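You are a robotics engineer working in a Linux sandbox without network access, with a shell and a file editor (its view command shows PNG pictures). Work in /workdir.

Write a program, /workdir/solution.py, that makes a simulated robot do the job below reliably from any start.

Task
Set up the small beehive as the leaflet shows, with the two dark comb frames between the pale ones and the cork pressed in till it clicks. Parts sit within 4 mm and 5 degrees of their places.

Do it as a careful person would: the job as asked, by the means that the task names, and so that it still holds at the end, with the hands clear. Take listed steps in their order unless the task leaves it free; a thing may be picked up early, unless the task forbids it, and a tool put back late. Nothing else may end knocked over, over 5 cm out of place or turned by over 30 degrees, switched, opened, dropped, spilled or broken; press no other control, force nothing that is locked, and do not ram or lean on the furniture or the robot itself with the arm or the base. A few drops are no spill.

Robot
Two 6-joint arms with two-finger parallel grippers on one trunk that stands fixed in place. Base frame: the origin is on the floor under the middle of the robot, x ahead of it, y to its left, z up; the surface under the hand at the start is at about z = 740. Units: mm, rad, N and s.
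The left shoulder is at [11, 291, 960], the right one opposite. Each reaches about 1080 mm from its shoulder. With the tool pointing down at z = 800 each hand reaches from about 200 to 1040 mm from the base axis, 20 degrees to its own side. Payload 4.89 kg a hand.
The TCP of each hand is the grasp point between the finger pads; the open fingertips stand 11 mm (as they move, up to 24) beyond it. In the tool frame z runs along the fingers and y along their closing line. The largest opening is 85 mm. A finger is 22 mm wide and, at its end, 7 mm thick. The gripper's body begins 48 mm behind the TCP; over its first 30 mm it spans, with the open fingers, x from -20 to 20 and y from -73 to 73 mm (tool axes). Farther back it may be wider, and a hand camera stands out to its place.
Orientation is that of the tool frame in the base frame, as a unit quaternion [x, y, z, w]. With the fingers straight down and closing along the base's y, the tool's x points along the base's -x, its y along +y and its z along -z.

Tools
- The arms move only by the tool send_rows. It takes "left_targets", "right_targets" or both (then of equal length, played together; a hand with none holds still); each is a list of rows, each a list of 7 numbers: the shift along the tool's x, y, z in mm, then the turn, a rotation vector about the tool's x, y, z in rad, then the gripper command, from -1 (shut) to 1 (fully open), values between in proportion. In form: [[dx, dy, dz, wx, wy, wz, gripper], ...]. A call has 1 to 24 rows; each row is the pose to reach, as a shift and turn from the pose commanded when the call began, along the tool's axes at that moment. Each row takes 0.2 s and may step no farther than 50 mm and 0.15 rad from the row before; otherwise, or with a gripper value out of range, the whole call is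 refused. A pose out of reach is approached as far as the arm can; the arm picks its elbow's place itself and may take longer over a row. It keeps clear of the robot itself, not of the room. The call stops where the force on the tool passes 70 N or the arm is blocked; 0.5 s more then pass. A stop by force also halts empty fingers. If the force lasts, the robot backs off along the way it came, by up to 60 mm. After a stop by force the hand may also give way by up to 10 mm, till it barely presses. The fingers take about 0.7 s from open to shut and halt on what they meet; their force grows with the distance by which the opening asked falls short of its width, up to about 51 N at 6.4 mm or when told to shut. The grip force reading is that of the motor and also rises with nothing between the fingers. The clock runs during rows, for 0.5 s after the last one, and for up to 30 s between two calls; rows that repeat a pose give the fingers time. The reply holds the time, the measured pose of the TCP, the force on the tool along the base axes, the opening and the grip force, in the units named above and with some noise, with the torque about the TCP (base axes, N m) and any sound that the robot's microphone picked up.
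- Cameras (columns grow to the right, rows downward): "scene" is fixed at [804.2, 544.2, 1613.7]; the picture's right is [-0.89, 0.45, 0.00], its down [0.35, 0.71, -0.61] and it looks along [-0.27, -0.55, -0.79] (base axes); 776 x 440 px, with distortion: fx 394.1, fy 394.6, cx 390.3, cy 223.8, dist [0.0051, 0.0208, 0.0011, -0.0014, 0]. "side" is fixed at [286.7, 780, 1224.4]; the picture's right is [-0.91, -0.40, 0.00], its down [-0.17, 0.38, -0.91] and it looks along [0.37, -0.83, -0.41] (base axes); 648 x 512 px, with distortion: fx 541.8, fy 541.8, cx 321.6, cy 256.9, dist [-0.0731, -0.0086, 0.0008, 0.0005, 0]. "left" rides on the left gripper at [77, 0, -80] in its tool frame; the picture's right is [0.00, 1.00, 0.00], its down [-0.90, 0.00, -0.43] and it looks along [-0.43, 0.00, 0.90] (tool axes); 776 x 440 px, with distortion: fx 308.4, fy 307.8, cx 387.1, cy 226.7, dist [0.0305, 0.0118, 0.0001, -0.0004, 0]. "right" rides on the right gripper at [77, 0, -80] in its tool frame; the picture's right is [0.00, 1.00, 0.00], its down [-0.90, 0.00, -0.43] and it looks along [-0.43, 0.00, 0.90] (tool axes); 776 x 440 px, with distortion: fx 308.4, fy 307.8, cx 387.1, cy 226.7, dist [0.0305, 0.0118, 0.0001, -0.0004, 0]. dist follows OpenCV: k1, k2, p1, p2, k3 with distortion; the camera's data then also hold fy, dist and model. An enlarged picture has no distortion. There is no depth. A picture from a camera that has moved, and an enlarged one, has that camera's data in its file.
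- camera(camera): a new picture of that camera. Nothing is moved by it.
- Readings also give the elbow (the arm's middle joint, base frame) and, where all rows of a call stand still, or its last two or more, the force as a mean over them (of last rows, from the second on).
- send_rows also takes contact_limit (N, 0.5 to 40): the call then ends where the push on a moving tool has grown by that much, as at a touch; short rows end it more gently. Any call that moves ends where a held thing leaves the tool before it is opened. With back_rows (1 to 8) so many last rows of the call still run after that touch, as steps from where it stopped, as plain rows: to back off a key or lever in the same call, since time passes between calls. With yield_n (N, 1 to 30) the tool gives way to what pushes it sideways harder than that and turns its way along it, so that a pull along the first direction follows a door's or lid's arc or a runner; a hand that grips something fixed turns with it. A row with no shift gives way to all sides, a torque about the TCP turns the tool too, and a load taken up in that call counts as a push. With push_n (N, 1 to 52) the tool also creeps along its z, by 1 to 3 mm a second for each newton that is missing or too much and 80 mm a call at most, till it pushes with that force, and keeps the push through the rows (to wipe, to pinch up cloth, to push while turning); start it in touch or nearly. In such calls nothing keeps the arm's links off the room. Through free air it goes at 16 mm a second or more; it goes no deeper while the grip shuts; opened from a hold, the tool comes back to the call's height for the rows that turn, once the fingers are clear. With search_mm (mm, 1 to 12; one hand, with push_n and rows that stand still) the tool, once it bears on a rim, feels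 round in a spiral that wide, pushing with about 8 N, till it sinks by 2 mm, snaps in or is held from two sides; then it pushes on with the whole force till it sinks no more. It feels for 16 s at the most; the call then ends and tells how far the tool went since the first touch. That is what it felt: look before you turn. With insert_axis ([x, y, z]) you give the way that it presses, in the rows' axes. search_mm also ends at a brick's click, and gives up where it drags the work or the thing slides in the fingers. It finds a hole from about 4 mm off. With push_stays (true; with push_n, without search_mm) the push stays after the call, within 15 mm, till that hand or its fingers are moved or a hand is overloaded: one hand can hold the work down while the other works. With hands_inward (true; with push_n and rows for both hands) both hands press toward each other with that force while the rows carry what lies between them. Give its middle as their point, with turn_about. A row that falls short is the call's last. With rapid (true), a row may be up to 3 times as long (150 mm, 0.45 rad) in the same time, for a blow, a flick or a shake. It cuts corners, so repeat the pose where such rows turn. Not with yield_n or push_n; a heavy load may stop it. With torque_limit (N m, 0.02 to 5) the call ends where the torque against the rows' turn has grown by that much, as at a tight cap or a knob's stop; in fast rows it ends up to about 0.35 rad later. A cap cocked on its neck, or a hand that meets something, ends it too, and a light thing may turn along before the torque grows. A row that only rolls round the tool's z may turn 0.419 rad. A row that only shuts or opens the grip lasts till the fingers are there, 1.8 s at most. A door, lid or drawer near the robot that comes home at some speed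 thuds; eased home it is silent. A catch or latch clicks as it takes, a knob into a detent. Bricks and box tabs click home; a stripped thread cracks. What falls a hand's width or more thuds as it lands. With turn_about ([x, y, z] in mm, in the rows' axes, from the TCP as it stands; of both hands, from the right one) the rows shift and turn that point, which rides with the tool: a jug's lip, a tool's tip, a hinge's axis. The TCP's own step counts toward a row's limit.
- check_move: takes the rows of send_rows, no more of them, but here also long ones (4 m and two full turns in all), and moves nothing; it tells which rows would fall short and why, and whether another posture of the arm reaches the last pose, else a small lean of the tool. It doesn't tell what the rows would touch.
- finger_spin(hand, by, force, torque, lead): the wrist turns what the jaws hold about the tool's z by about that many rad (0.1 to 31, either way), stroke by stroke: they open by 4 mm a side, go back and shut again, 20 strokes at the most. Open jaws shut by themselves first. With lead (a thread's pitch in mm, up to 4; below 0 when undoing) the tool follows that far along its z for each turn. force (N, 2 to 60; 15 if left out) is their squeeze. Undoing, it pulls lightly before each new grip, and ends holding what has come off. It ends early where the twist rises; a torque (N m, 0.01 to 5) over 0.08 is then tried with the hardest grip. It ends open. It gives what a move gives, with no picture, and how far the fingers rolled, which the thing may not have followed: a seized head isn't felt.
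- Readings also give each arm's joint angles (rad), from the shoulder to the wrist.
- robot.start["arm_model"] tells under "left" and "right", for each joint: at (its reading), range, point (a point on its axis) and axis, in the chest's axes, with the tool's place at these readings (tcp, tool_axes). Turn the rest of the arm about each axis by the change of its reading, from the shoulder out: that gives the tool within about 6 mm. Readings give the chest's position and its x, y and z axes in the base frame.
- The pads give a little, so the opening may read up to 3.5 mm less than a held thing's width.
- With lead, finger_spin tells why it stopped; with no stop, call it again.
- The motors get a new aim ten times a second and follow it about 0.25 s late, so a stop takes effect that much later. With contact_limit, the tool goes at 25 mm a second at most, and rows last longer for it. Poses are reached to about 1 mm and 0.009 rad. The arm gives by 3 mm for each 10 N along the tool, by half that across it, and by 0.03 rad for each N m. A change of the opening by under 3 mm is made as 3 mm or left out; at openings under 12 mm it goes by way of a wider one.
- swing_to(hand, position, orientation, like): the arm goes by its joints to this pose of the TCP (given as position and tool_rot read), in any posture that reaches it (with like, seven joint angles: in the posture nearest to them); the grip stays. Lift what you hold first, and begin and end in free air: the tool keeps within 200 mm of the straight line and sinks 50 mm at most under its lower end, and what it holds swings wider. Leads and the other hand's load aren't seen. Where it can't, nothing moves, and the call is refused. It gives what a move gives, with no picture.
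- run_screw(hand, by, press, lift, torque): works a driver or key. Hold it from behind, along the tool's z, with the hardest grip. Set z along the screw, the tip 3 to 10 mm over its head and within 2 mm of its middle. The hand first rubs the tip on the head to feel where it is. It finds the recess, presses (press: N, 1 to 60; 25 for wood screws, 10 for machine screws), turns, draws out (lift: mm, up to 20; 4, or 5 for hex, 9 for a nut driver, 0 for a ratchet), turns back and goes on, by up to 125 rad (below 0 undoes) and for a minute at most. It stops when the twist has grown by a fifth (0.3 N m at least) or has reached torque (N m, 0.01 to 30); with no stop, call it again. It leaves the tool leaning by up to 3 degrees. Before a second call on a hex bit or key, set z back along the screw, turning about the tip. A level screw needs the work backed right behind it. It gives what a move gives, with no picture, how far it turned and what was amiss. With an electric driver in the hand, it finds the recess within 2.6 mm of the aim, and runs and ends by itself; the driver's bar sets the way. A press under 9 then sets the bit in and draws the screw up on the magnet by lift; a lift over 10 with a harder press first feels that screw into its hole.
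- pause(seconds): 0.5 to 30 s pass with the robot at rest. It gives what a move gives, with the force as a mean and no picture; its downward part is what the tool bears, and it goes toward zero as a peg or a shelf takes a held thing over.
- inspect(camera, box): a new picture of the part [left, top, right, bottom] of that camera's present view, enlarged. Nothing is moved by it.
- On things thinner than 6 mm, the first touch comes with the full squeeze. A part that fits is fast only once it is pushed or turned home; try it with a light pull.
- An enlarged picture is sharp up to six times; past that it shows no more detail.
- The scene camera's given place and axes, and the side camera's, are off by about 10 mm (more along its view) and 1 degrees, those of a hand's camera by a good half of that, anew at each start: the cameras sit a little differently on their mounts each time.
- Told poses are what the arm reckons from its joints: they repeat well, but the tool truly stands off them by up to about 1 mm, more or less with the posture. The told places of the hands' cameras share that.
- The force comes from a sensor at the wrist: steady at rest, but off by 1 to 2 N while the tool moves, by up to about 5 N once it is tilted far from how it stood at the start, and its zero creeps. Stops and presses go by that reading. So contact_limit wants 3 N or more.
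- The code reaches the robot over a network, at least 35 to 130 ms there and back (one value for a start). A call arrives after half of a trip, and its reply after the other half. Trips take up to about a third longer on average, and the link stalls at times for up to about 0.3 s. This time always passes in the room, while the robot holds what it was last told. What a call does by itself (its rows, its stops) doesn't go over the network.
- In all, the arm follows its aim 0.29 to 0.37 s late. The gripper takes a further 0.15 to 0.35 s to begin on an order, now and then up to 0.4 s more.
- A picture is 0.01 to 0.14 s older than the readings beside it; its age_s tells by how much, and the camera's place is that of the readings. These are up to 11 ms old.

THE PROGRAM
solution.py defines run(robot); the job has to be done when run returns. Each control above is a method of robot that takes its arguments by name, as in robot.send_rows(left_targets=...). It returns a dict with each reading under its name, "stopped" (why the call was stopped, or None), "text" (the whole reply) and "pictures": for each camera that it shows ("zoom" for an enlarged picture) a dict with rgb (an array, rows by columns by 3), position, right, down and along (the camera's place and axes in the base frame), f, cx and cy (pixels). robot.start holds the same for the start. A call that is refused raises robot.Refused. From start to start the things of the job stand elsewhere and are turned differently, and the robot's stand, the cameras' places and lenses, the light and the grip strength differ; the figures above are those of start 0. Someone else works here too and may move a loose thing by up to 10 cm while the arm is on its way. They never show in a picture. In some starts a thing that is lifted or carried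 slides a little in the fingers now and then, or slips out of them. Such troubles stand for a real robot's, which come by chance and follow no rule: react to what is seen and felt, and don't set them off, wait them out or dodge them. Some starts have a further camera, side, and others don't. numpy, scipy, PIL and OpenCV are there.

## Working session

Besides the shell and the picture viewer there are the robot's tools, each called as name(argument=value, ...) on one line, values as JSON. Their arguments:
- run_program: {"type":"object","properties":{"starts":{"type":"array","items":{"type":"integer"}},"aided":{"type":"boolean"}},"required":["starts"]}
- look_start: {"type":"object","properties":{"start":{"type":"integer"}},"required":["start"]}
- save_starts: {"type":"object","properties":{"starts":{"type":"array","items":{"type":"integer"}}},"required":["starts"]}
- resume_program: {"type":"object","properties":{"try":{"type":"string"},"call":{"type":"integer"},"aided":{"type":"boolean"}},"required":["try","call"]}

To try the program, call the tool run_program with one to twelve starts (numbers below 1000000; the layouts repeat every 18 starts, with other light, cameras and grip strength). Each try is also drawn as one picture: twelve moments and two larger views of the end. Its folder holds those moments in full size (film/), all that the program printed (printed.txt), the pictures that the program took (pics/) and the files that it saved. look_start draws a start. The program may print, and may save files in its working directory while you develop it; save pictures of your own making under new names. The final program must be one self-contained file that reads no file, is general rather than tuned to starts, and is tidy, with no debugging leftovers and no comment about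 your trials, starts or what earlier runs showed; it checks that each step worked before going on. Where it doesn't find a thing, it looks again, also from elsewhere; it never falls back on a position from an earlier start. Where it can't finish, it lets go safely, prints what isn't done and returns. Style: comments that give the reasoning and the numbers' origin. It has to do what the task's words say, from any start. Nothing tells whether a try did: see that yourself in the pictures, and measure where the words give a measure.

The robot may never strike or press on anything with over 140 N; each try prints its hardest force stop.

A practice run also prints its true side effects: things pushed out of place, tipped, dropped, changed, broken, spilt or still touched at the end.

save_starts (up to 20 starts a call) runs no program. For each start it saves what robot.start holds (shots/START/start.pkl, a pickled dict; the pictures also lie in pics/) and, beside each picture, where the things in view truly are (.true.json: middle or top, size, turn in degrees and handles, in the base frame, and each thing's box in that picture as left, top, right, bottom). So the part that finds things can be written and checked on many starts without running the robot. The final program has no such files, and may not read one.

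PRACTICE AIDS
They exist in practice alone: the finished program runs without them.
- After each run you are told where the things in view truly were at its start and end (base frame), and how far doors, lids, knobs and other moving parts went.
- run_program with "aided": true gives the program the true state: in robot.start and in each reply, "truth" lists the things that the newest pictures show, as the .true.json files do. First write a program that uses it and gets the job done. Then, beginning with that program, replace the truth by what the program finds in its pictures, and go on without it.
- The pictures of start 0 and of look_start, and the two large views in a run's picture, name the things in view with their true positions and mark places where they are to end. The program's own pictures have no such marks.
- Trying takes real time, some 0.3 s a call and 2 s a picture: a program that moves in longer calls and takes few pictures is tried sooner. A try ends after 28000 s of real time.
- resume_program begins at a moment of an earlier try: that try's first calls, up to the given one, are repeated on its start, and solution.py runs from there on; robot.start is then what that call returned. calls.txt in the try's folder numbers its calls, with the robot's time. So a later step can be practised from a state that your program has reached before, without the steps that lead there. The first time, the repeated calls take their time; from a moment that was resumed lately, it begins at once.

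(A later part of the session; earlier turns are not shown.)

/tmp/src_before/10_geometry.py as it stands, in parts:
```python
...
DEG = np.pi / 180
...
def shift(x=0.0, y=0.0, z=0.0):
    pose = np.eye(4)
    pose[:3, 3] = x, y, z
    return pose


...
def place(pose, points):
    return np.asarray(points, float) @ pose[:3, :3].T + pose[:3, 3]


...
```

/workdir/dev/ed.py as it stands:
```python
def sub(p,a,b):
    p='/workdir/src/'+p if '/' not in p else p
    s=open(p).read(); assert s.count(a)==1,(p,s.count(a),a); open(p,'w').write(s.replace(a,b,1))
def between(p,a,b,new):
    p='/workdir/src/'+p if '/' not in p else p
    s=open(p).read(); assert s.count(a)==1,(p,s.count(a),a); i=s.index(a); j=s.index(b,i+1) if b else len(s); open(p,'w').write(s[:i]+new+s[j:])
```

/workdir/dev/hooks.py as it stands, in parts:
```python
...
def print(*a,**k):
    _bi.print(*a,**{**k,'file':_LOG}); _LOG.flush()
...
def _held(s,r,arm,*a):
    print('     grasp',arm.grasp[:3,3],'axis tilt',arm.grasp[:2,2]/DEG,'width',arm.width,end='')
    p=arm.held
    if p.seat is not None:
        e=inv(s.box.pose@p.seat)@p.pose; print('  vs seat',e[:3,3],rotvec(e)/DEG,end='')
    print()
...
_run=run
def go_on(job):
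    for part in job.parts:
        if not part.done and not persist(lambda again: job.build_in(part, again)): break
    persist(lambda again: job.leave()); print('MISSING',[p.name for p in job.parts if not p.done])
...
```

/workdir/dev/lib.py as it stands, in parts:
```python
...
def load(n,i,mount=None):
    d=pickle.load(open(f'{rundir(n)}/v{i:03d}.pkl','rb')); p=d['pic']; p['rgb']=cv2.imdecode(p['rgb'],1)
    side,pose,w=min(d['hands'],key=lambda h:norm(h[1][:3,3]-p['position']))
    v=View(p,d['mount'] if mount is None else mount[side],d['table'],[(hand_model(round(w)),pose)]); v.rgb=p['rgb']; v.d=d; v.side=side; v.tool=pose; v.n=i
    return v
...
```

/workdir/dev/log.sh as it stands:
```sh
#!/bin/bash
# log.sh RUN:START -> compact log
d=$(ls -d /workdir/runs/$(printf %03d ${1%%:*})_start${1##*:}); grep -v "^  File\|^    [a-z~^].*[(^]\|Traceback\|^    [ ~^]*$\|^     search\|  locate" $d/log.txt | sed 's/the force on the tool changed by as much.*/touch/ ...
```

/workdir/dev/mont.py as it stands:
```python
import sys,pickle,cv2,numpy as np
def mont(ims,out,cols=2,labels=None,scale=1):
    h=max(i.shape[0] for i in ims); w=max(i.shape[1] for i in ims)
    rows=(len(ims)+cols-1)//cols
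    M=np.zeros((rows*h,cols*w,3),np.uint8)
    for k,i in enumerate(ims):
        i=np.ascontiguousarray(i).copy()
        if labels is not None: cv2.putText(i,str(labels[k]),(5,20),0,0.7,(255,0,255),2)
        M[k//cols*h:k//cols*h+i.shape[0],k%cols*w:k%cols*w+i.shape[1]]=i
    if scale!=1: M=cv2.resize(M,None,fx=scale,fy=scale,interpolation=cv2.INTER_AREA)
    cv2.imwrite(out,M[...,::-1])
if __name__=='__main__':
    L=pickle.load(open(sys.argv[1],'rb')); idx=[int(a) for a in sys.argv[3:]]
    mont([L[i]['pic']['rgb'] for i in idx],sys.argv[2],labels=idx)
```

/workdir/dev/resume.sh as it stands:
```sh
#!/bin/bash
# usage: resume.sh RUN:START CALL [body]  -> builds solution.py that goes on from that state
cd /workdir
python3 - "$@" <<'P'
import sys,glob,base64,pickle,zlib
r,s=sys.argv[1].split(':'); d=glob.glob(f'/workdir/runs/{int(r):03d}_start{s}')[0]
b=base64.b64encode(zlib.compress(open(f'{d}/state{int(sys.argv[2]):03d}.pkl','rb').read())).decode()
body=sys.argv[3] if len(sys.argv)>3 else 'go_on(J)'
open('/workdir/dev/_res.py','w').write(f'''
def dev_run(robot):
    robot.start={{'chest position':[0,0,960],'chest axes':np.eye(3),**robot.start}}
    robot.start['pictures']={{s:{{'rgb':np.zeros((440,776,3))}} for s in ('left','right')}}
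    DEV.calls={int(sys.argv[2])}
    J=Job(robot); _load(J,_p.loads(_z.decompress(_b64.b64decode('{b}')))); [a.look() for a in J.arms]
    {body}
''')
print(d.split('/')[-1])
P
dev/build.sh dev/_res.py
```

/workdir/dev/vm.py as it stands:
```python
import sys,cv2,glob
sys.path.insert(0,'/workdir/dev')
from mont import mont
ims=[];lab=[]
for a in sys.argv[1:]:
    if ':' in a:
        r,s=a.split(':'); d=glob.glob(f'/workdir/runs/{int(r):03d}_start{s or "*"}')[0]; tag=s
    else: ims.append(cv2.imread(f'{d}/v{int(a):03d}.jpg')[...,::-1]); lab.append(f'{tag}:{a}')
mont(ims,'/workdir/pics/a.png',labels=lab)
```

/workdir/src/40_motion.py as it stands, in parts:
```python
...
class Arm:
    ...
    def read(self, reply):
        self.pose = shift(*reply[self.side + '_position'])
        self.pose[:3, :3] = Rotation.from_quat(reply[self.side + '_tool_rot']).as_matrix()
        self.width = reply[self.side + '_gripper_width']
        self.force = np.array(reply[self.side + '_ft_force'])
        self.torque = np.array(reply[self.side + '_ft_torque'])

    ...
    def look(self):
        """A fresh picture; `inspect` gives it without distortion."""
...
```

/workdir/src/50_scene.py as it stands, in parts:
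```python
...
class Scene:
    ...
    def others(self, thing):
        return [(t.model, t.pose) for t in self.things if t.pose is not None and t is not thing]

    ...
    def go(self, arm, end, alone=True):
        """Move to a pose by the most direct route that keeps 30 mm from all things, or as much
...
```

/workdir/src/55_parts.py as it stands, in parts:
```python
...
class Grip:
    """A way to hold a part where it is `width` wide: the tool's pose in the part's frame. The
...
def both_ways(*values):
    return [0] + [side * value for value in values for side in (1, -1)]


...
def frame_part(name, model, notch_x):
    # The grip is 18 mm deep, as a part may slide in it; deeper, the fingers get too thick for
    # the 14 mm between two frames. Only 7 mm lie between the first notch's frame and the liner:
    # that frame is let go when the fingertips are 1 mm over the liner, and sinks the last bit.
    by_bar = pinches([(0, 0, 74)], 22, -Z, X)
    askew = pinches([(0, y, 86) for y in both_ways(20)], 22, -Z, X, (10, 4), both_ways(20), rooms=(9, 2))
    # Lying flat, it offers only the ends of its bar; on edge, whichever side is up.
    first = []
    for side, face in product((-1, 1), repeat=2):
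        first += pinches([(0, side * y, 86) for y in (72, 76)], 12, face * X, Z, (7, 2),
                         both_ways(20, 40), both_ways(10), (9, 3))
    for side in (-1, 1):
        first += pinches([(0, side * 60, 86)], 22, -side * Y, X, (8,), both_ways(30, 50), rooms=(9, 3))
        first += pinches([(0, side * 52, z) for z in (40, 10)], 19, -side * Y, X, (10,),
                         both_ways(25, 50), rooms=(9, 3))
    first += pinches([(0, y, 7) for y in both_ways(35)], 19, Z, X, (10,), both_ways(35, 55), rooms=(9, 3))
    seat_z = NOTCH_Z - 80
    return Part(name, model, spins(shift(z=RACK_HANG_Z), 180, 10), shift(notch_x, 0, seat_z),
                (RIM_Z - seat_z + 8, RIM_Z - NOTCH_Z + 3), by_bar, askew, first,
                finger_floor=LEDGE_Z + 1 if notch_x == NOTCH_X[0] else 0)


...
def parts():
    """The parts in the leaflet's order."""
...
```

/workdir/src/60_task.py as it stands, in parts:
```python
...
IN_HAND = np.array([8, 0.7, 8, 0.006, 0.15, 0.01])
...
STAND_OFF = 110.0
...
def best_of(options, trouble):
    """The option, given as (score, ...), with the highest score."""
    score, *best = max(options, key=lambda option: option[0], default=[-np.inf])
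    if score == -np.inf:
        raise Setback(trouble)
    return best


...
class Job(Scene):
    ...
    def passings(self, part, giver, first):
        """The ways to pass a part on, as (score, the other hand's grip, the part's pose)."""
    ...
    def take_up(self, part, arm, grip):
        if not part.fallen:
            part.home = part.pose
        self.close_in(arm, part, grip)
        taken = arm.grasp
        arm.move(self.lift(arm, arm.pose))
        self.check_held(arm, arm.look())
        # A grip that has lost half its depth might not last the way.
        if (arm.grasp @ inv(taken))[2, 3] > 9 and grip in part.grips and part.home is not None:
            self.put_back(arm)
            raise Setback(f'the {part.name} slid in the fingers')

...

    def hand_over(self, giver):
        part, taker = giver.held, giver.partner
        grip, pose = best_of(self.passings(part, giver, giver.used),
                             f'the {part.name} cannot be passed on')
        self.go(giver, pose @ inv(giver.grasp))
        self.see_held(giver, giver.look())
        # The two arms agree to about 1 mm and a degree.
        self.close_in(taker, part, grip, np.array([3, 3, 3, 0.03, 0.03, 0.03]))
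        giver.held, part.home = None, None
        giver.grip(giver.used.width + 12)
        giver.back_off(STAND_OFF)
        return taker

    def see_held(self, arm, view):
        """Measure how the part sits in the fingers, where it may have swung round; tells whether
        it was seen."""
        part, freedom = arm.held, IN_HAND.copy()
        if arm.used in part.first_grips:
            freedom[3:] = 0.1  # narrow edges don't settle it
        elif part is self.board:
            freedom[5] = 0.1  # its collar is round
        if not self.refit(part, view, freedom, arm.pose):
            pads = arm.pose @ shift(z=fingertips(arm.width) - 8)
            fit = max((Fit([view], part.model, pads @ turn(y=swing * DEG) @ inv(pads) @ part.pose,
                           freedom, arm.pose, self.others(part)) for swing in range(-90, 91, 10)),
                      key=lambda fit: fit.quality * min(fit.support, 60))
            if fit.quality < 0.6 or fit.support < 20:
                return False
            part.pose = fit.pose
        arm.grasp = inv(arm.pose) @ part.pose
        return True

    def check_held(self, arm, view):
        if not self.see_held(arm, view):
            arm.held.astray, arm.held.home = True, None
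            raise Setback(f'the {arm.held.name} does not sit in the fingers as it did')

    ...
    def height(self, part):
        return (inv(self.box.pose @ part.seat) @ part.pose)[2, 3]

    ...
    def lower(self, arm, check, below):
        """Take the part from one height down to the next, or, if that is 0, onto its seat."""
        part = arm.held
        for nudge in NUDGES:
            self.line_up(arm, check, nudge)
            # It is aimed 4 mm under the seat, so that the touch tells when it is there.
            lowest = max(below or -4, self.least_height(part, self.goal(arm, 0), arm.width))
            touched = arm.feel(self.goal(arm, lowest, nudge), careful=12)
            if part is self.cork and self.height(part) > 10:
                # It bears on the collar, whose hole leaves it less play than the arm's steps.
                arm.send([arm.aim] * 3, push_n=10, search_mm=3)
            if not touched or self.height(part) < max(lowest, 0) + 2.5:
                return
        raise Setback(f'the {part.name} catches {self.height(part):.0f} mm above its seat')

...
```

```bash
cd /workdir && cat > /tmp/e.py <<'E'
exec(open('/workdir/dev/ed.py').read())
T='src/60_task.py'; P='src/55_parts.py'
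sub(T,'''        elif part is self.board:
            freedom[5] = 0.1  # its collar is round
''','''        elif part in self.frames:
            freedom[3:5] = 0.002  # it hangs balanced, and its bar alone hardly shows a swing
        elif part is self.board:
            freedom[5] = 0.1  # its collar is round
''')
sub(T,'''                           freedom, arm.pose, self.others(part)) for swing in range(-90, 91, 10)),
''','''                           np.maximum(freedom, IN_HAND), arm.pose, self.others(part))
                       for swing in range(-90, 91, 10)),
''')
sub(T,'''            if not touched or self.height(part) < max(lowest, 0) + 2.5:
''','''            # A frame's height is known to 4 mm only; within 9 mm it is well into its notches.
            if not touched or self.height(part) < max(lowest + 2.5, 9 if part in self.frames else 2.5):
''')
sub(P,"for z in (40, 10)], 19, -side * Y","for z in (40, 10)], 21, -side * Y")
sub(P,"for y in both_ways(35)], 19, Z, X","for y in both_ways(35)], 21, Z, X")
sub(T,'''        self.check_held(arm, arm.look())
        # A grip that has lost''','''        if grip in part.first_grips:
            self.see_held(arm, arm.look())  # it may be too near the camera; the other hand looks too
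            return
        self.check_held(arm, arm.look())
        # A grip that has lost''')
between(T,"    def hand_over(self, giver):","        # The two arms agree",'''    def hand_over(self, giver):
        part, taker = giver.held, giver.partner
        first = Grip(inv(giver.grasp), giver.used.width, 0, 0)
        grip, pose = best_of(self.passings(part, giver, first), f'the {part.name} cannot be passed on')
        self.go(giver, pose @ inv(giver.grasp))
        if not self.see_held(giver, giver.look()):
            taker.opening = grip.opening
            self.go(taker, part.pose @ grip.pose @ shift(z=-STAND_OFF), alone=False)
            self.see_held(giver, taker.look())
''')
E
python3 /tmp/e.py; dev/resume.sh 29:2 247 "p=J.parts[3]; persist(lambda again: J.build_in(p,again)); persist(lambda a:J.leave())"; sed -i "s/^def go_on(job)/_wrap(Arm,'take',lambda s,r,*a:print('   taken, width',s.width),show=False)\ndef go_on(job)/" dev/hooks.py; dev/resume.sh 29:2 247 "p=J.parts[3]; persist(lambda again: J.build_in(p,again)); persist(lambda a:J.leave())"
```

```text
029_start2
2348 solution.py
029_start2
2349 solution.py
```

resume_program(try="029_start2", call=247, aided=true)

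```text
start 2: the program ran to its end; ended at 988 s after 253 calls; force stops 0; side effects: none; picture: runs/030_start2/film.png
truly, at the start (base frame, mm): hive box middle [662.0, -6.0, 802.0], turned 2.0 degrees; foundation frame middle [760.0, -165.0, 798.0], turned -90.0 degrees; comb frame middle [760.0, -215.0, 798.0], turned -90.0 degrees; comb frame middle [760.0, -315.0, 798.0], turned -90.0 degrees; foundation frame middle [760.0, -265.0, 798.0], turned -90.0 degrees; syrup feeder middle [805.0, 206.0, 790.0], turned -76.0 degrees; entrance gate middle [870.0, -14.0, 744.0], turned -56.0 degrees; crown board middle [597.0, -259.0, 752.0], turned -92.0 degrees; hive roof middle [610.0, 365.0, 786.0], turned -94.0 degrees; cork middle [772.0, 466.0, 753.0], turned -52.0 degrees
truly, at the end (base frame, mm): hive box middle [658.0, 13.0, 802.0], turned 4.0 degrees; foundation frame middle [579.0, 20.0, 806.0], turned -176.0 degrees; comb frame middle [614.0, 22.0, 806.0], turned 4.0 degrees; comb frame middle [650.0, 26.0, 806.0], turned -176.0 degrees; foundation frame middle [687.0, 27.0, 806.0], turned 4.0 degrees; syrup feeder middle [805.0, 206.0, 790.0], turned -76.0 degrees; entrance gate middle [881.0, -3.0, 744.0], turned -50.0 degrees; crown board middle [597.0, -259.0, 752.0], turned -92.0 degrees; hive roof middle [610.0, 365.0, 786.0], turned -94.0 degrees; cork middle [772.0, 466.0, 753.0], turned -52.0 degrees
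END calls 500 pics 85 sim 987.5 real 1717 cpu 46 missing ['feeder', 'gate', 'crown board', 'cork', 'roof']
```

```bash
cd /workdir && dev/log.sh 30:2 160 | grep -v "\] go \|^     v[0-9]\|line_up" | sed 's/axis tilt//; s/left\|right//; s/ T \[[^]]*\]//' | head -70; grep -c Setback runs/030_start2/log.txt; grep Setback runs/030_start2/log.txt
```

```text
[249 t0] fetch second dark frame
   plan second dark frame ('', 'first', '(0.0,8.2,-4.7 h90.0 t35.0,0.0)', 21, 39, np.float64(0.0), 'lean', 35, 'room', np.float64(32.4))
[249 t0] close_in  second dark frame 
[249 t0] approach  second dark frame  
     #255  {'cl': 6} rows 7 asked [ 0.13 -0.12 27.96] at [515.8, 160.0, 836.4] F [-1.1, -1.7, 0.6] w 39.2   
   taken, width 20.0
     #257  {} rows 4 asked [-28.62  -0.37 -40.98] at [515.9, 159.9, 886.8] F [-0.7, -1.4, 0.1] w 0.0 STOP stopped in row 4 (left hand)
Setback: the second dark frame slipped out of the fingers.
[257 t542] recover second dark frame
[260 t548] find_again second dark frame
[266 t556] locate_anyhow second dark frame  
   ANYHOW [4, 5, 6] q0.95 c0.95 a1.8 [511. 130. 749.] tilt 88 ('comb frame', array([-0.7,  0.4, -1.5]), 89)
   ANYHOW [7, 8, 9] q0.90 c0.90 a0.8 [511. 130. 750.] tilt 89 ('comb frame', array([-0.9,  0.2, -1.1]), 89)
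[272 t571] fetch second dark frame
   plan second dark frame ('', 'first', '(17.5,-72.0,86.0 h-90.0 t0.0,-90.0)', 12, 30, np.float64(0.0), 'lean', 1, 'room', 40)
[272 t571] close_in  second dark frame 
[272 t571] approach  second dark frame  
     #279  {'cl': 6} rows 7 asked [-0.07 -0.03 27.88] at [431.1, 127.1, 767.9] F [0.4, 0.8, 0.4] w 30.0   
   taken, width 11.9
     grasp [-71.81 -85.71  17.59]  [ 0.38 57.29] width 11.9  vs seat [112.12 -89.5  142.83] [ 88.43 -51.14  92.26]
[282 t603] hand_over 
     grasp [-71.83 -85.73  18.96]  [ 0.43 57.29] width 11.9  vs seat [ 13.59  74.75 169.4 ] [ 33.76 -36.09  84.22]
[284 t606] close_in  second dark frame  
[284 t606] approach  second dark frame  
     #290  {'cl': 6} rows 7 asked [ 0.2  -0.09 27.98] at [651.3, -3.5, 996.2] F [-1.2, -0.5, -0.9] w 40.5   
   taken, width 21.6
[293 t623] put_in 
[293 t623] bring 
     grasp [-1.16  0.38 96.26]  [ 0.1  -0.22] width 21.6  vs seat [ -0.29   1.24 144.17] [ 0.17 -0.09 -0.54]
[297 t634] lower  112.0 27.0
     grasp [-1.83  0.28 97.44]  [ 0.29 -0.22] width 21.6  vs seat [ -0.13   0.44 111.37] [-0.06  0.24  0.5 ]
     #300  {'cl': 5} rows 24 asked [-0.17  0.35 78.  ] at [651.0, 7.9, 891.1] F [-0.7, -4.3, 1.2] w 21.6   
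     #301  {'cl': 5} rows 4 asked [0.1  0.11 6.26] at [651.2, 7.5, 885.1] F [-0.4, -2.8, 2.4] w 21.6   
   lowered second dark frame 27.8
[301 t643] lower  27.0 0
     grasp [-2.16  0.43 97.66]  [ 0.42 -0.23] width 21.6  vs seat [ 0.12  0.63 27.81] [-0.09 -0.08  0.06]
     #304  {'cl': 5} rows 19 asked [ 1.07 -0.03 31.12] at [651.2, 7.4, 884.9] F [0.2, -2.3, 0.0] w 21.6 STOP stopped in row 3 (left han
     grasp [-2.3   0.28 97.88]  [ 0.54 -0.25] width 21.6  vs seat [ 0.06  1.18 28.31] [0.7  0.06 0.34]
     grasp [-2.47  0.59 97.68]  [ 0.66 -0.27] width 21.6  vs seat [-0.42  1.99 28.6 ] [ 0.65 -0.03  0.21]
     grasp [-2.53  0.61 97.88]  [ 0.77 -0.27] width 21.6  vs seat [-0.41  0.87 27.84] [0.46 0.22 0.13]
     #311  {'cl': 5} rows 19 asked [-0.   -0.12 31.39] at [650.9, 10.7, 885.4] F [-0.8, -3.8, 0.6] w 21.6 STOP stopped in row 4 (left
     grasp [-2.8   0.59 97.61]  [ 0.88 -0.28] width 21.6  vs seat [-0.56 -0.85 28.15] [ 0.2   0.   -0.11]
Setback: the box is not where it was.
[313 t654] recover second dark frame
[318 t667] check_seated  second dark frame
[321 t669] put_in 
[321 t669] bring 
     grasp [-3.63  0.83 97.73]  [ 1.07 -0.27] width 21.9  vs seat [ -1.37   0.26 141.45] [ 0.18  0.01 -0.23]
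[324 t678] lower  112.0 27.0
     grasp [-4.65  0.55 99.17]  [ 1.26 -0.27] width 21.9  vs seat [ -0.75   0.59 110.62] [0.35 0.01 0.31]
     #327  {'cl': 5} rows 24 asked [-0.84  0.36 77.99] at [651.5, 15.1, 906.0] F [-0.4, -2.4, -0.9] w 21.9 STOP stopped in row 21 (left
     grasp [ -5.03   0.48 100.55]  [ 1.41 -0.25] width 21.9  vs seat [  0.38  -0.41 110.42] [-0.05 -0.27  0.46]
     #330  {'cl': 5} rows 24 asked [-1.22  0.56 77.99] at [650.6, 15.3, 914.7] F [-0.1, -0.7, -1.2] w 21.9 STOP stopped in row 19 (left 
     grasp [ -4.99   0.51 100.3 ]  [ 1.57 -0.24] width 21.9  vs seat [ -0.21  -2.37 112.29] [-0.15 -0.22 -0.23]
     #333  {'cl': 5} rows 24 asked [-2.18  0.16 77.97] at [651.3, 18.7, 942.0] F [0.2, -0.7, 0.0] w 21.9 STOP stopped in row 14 (left h
     grasp [ -4.7    0.48 100.13]  [ 1.71 -0.23] width 21.9  vs seat [  0.23   1.26 112.21] [0.46 0.09 0.23]
     #336  {'cl': 5} rows 24 asked [-2.42  0.41 77.96] at [651.7, 15.0, 898.6] F [0.2, -2.2, -1.3] w 21.9 STOP stopped in row 23 (left
     grasp [ -5.22   0.33 100.01]  [ 1.81 -0.24] width 21.9  vs seat [ -0.01   0.14 112.94] [-0.16 -0.17  0.16]
     #339  {'cl': 5} rows 24 asked [-1.43  0.53 77.99] at [652.0, 16.7, 914.0] F [-0.8, -2.1, -0.5] w 21.9 STOP stopped in row 20 (lef
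     grasp [-5.06  0.55 99.91]  [ 1.94 -0.24] width 21.9  vs seat [  0.55  -1.05 112.31] [-0.26  0.15  0.06]
     #342  {'cl': 5} rows 24 asked [-2.15  0.42 77.97] at [650.1, 16.8, 909.7] F [-0.2, -0.6, -1.2] w 21.9 STOP stopped in row 21 (lef
Setback: the second dark frame catches 50 mm above its seat.
[342 t717] recover second dark frame
[347 t730] check_seated  second dark frame
[350 t732] put_in 
[350 t732] bring 
     grasp [ -5.67   0.66 105.54]  [ 2.09 -0.22] width 21.9  vs seat [  0.79   0.81 136.41] [0.14 0.09 0.  ]
[354 t743] lower  112.0 27.0
     grasp [ -6.12   0.24 106.5 ]  [ 2.26 -0.2 ] width 21.9  vs seat [  0.84   0.64 111.04] [ 0.11  0.19 -0.13]
     #357  {'cl': 5} rows 24 asked [-2.69  0.39 77.95] at [650.9, 17.9, 907.6] F [-0.5, -1.5, -1.1] w 21.9 STOP stopped in row 22 (left
6
Setback: the second dark frame slipped out of the fingers.
Setback: the box is not where it was.
Setback: the second dark frame catches 50 mm above its seat.
Setback: the second dark frame catches 27 mm above its seat.
Setback: the second dark frame catches 26 mm above its seat.
Setback: the second dark frame catches 26 mm above its seat.
```

```bash
cd /workdir && cat > dev/inhand.py <<'E'
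exec(open('/workdir/dev/lib.py').read())
r,name,tn=sys.argv[1:4]; M={p.name:p.model for p in parts()}[name]
for i in range(int(sys.argv[4]),int(sys.argv[5])):
    v=load(r,i); tr=[t for t in v.d['truth'] if tn in t['name']]; T=v.d['poses'][name]; m=place(T,M.middle)
    t=min(tr,key=lambda t:norm(t['centre']-m),default=None)
    print(i,v.side,'true in tool',t and place(inv(v.tool),t['centre']).round(1),'tilt',t and t.get('tilt'),'| believed before',place(inv(v.tool),m).round(1),round(np.arccos(T[2,2])/DEG,1),'lean',round(np.arccos(-v.tool[2,2])/DEG,1))
E
python3 dev/inhand.py 30:2 "second dark frame" comb 12 24; python3 dev/vm.py 30:2 13 14 15 16 17 18; dev/log.sh 30:2 130 | grep "^     v1[3-7] "
```

```text
12 right true in tool [-70.6 -40.5  16.4] tilt 89 | believed before [-71.2 -40.1  17.6] 88.4 lean 1.7
13 right true in tool [-70.1 -40.4  16.2] tilt 46 | believed before [-71.5 -39.7  17.1] 44.7 lean 44.7
14 left true in tool [  1.5  -3.  162.5] tilt 46 | believed before [  0.1  -0.7 161.8] 44.8 lean 44.7
15 left true in tool [ 5.  -1.2 81.9] tilt 46 | believed before [-0.2 -0.6 87.1] 45.4 lean 45.2
16 left true in tool [ 6.   0.9 49.2] tilt 6 | believed before [ 0.1  0.1 52.5] 0.0 lean 0.3
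17 left true in tool [ 5.6  0.3 49.6] tilt 5 | believed before [-1.1  0.2 50.3] 0.3 lean 0.3
18 left true in tool [ 6.1  0.3 49.3] tilt 5 | believed before [-1.6  0.1 51.4] 0.1 lean 0.5
19 left true in tool [ 5.9  0.3 49. ] tilt 5 | believed before [-1.8  0.2 51.7] 0.6 lean 0.2
20 left true in tool [ 6.4  0.2 48.8] tilt 5 | believed before [-1.9  0.1 51.9] 0.6 lean 0.0
21 left true in tool [ 6.1  0.3 49.4] tilt 5 | believed before [-1.9  0.4 51.7] 0.7 lean 0.5
22 left true in tool [ 6.1  0.2 49.3] tilt 5 | believed before [-1.9  0.4 51.9] 0.5 lean 0.8
23 right true in tool [-715.   170.   -99.4] tilt 5 | believed before [-707.4  166.5  -97.5] 0.7 lean 0.2
     v13 FALLEN q0.58 n43 c0.17 moved 1.4mm 1.1deg (641.4,-68.3,929.2 h-88.1 t-44.8,-0.1)
     v13 FALLEN q0.62 n47 c0.18 moved 3.0mm 3.6deg (641.0,-67.1,928.1 h-84.6 t-44.9,-0.5)
     v13 FALLEN q0.55 n42 c0.16 moved 2.8mm 3.0deg (641.3,-66.8,928.6 h-85.8 t-43.7,-1.1)
     v13 FALLEN q0.57 n43 c0.17 moved 2.7mm 2.9deg (641.3,-66.9,928.7 h-86.1 t-43.7,-1.0)
     v14 FALLEN q0.87 n104 c0.69 moved 3.6mm 1.0deg (640.4,-71.5,927.7 h-89.5 t-44.5,0.1)
     v14 FALLEN q0.87 n104 c0.69 moved 3.9mm 1.0deg (640.5,-71.9,927.9 h-89.5 t-44.8,0.2)
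     v14 FALLEN q0.87 n104 c0.69 moved 4.0mm 1.0deg (640.6,-72.0,927.8 h-89.5 t-44.8,0.2)
     v14 FALLEN q0.98 n121 c0.70 moved 6.9mm 7.2deg (638.7,-73.9,926.2 h-89.6 t-44.9,6.8)
     v15 FALLEN q0.85 n106 c0.71 moved 2.6mm 1.4deg (640.6,-73.7,928.0 h-89.3 t-45.8,5.8)
     v15 FALLEN q0.86 n106 c0.71 moved 2.6mm 1.2deg (640.6,-73.7,928.0 h-89.4 t-45.8,6.0)
     v15 FALLEN q0.88 n109 c0.73 moved 2.8mm 1.4deg (640.7,-74.0,928.1 h-89.4 t-45.9,5.8)
     v15 FALLEN q0.88 n109 c0.73 moved 2.8mm 1.4deg (640.7,-73.9,928.1 h-89.4 t-45.9,5.9)
     v16 DARK_FRAME q0.65 n66 c0.44 moved 2.6mm 0.5deg (652.5,5.7,903.9 h-178.4 t-0.2,0.0)
     v16 DARK_FRAME q0.66 n66 c0.44 moved 2.4mm 0.6deg (652.5,7.3,904.0 h-178.5 t-0.2,0.0)
     v16 DARK_FRAME q0.66 n67 c0.45 moved 2.4mm 0.6deg (652.5,7.3,904.1 h-178.5 t-0.2,0.0)
     v16 DARK_FRAME q0.60 n59 c0.39 moved 21.7mm 0.1deg (651.2,11.4,922.9 h-178.0 t0.0,-0.0)
     v16 BOX q0.88 n127 c0.79 moved 1.0mm 0.2deg (658.4,7.3,739.8 h2.3 t-0.1,-0.1)
     v16 BOX q0.88 n127 c0.79 moved 1.0mm 0.2deg (658.4,7.3,739.8 h2.3 t-0.1,-0.1)
     v16 BOX q0.88 n127 c0.79 moved 1.0mm 0.2deg (658.4,7.3,739.8 h2.3 t-0.1,-0.1)
     v16 BOX q0.88 n127 c0.79 moved 1.0mm 0.2deg (658.4,7.3,739.8 h2.3 t-0.1,-0.1)
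     v17 DARK_FRAME q0.62 n61 c0.41 moved 1.4mm 0.3deg (651.4,6.8,871.2 h-177.2 t-0.0,-0.3)
     v17 DARK_FRAME q0.58 n59 c0.39 moved 2.0mm 0.6deg (651.4,7.2,870.4 h-176.9 t0.0,-0.3)
     v17 DARK_FRAME q0.56 n55 c0.37 moved 1.6mm 0.6deg (651.4,7.2,870.7 h-176.9 t0.0,-0.3)
     v17 DARK_FRAME q0.60 n61 c0.41 moved 3.6mm 0.6deg (651.1,10.7,870.8 h-176.9 t0.0,-0.3)
     v17 BOX q0.90 n130 c0.81 moved 0.3mm 0.0deg (658.4,7.0,739.8 h2.3 t-0.1,-0.1)
```

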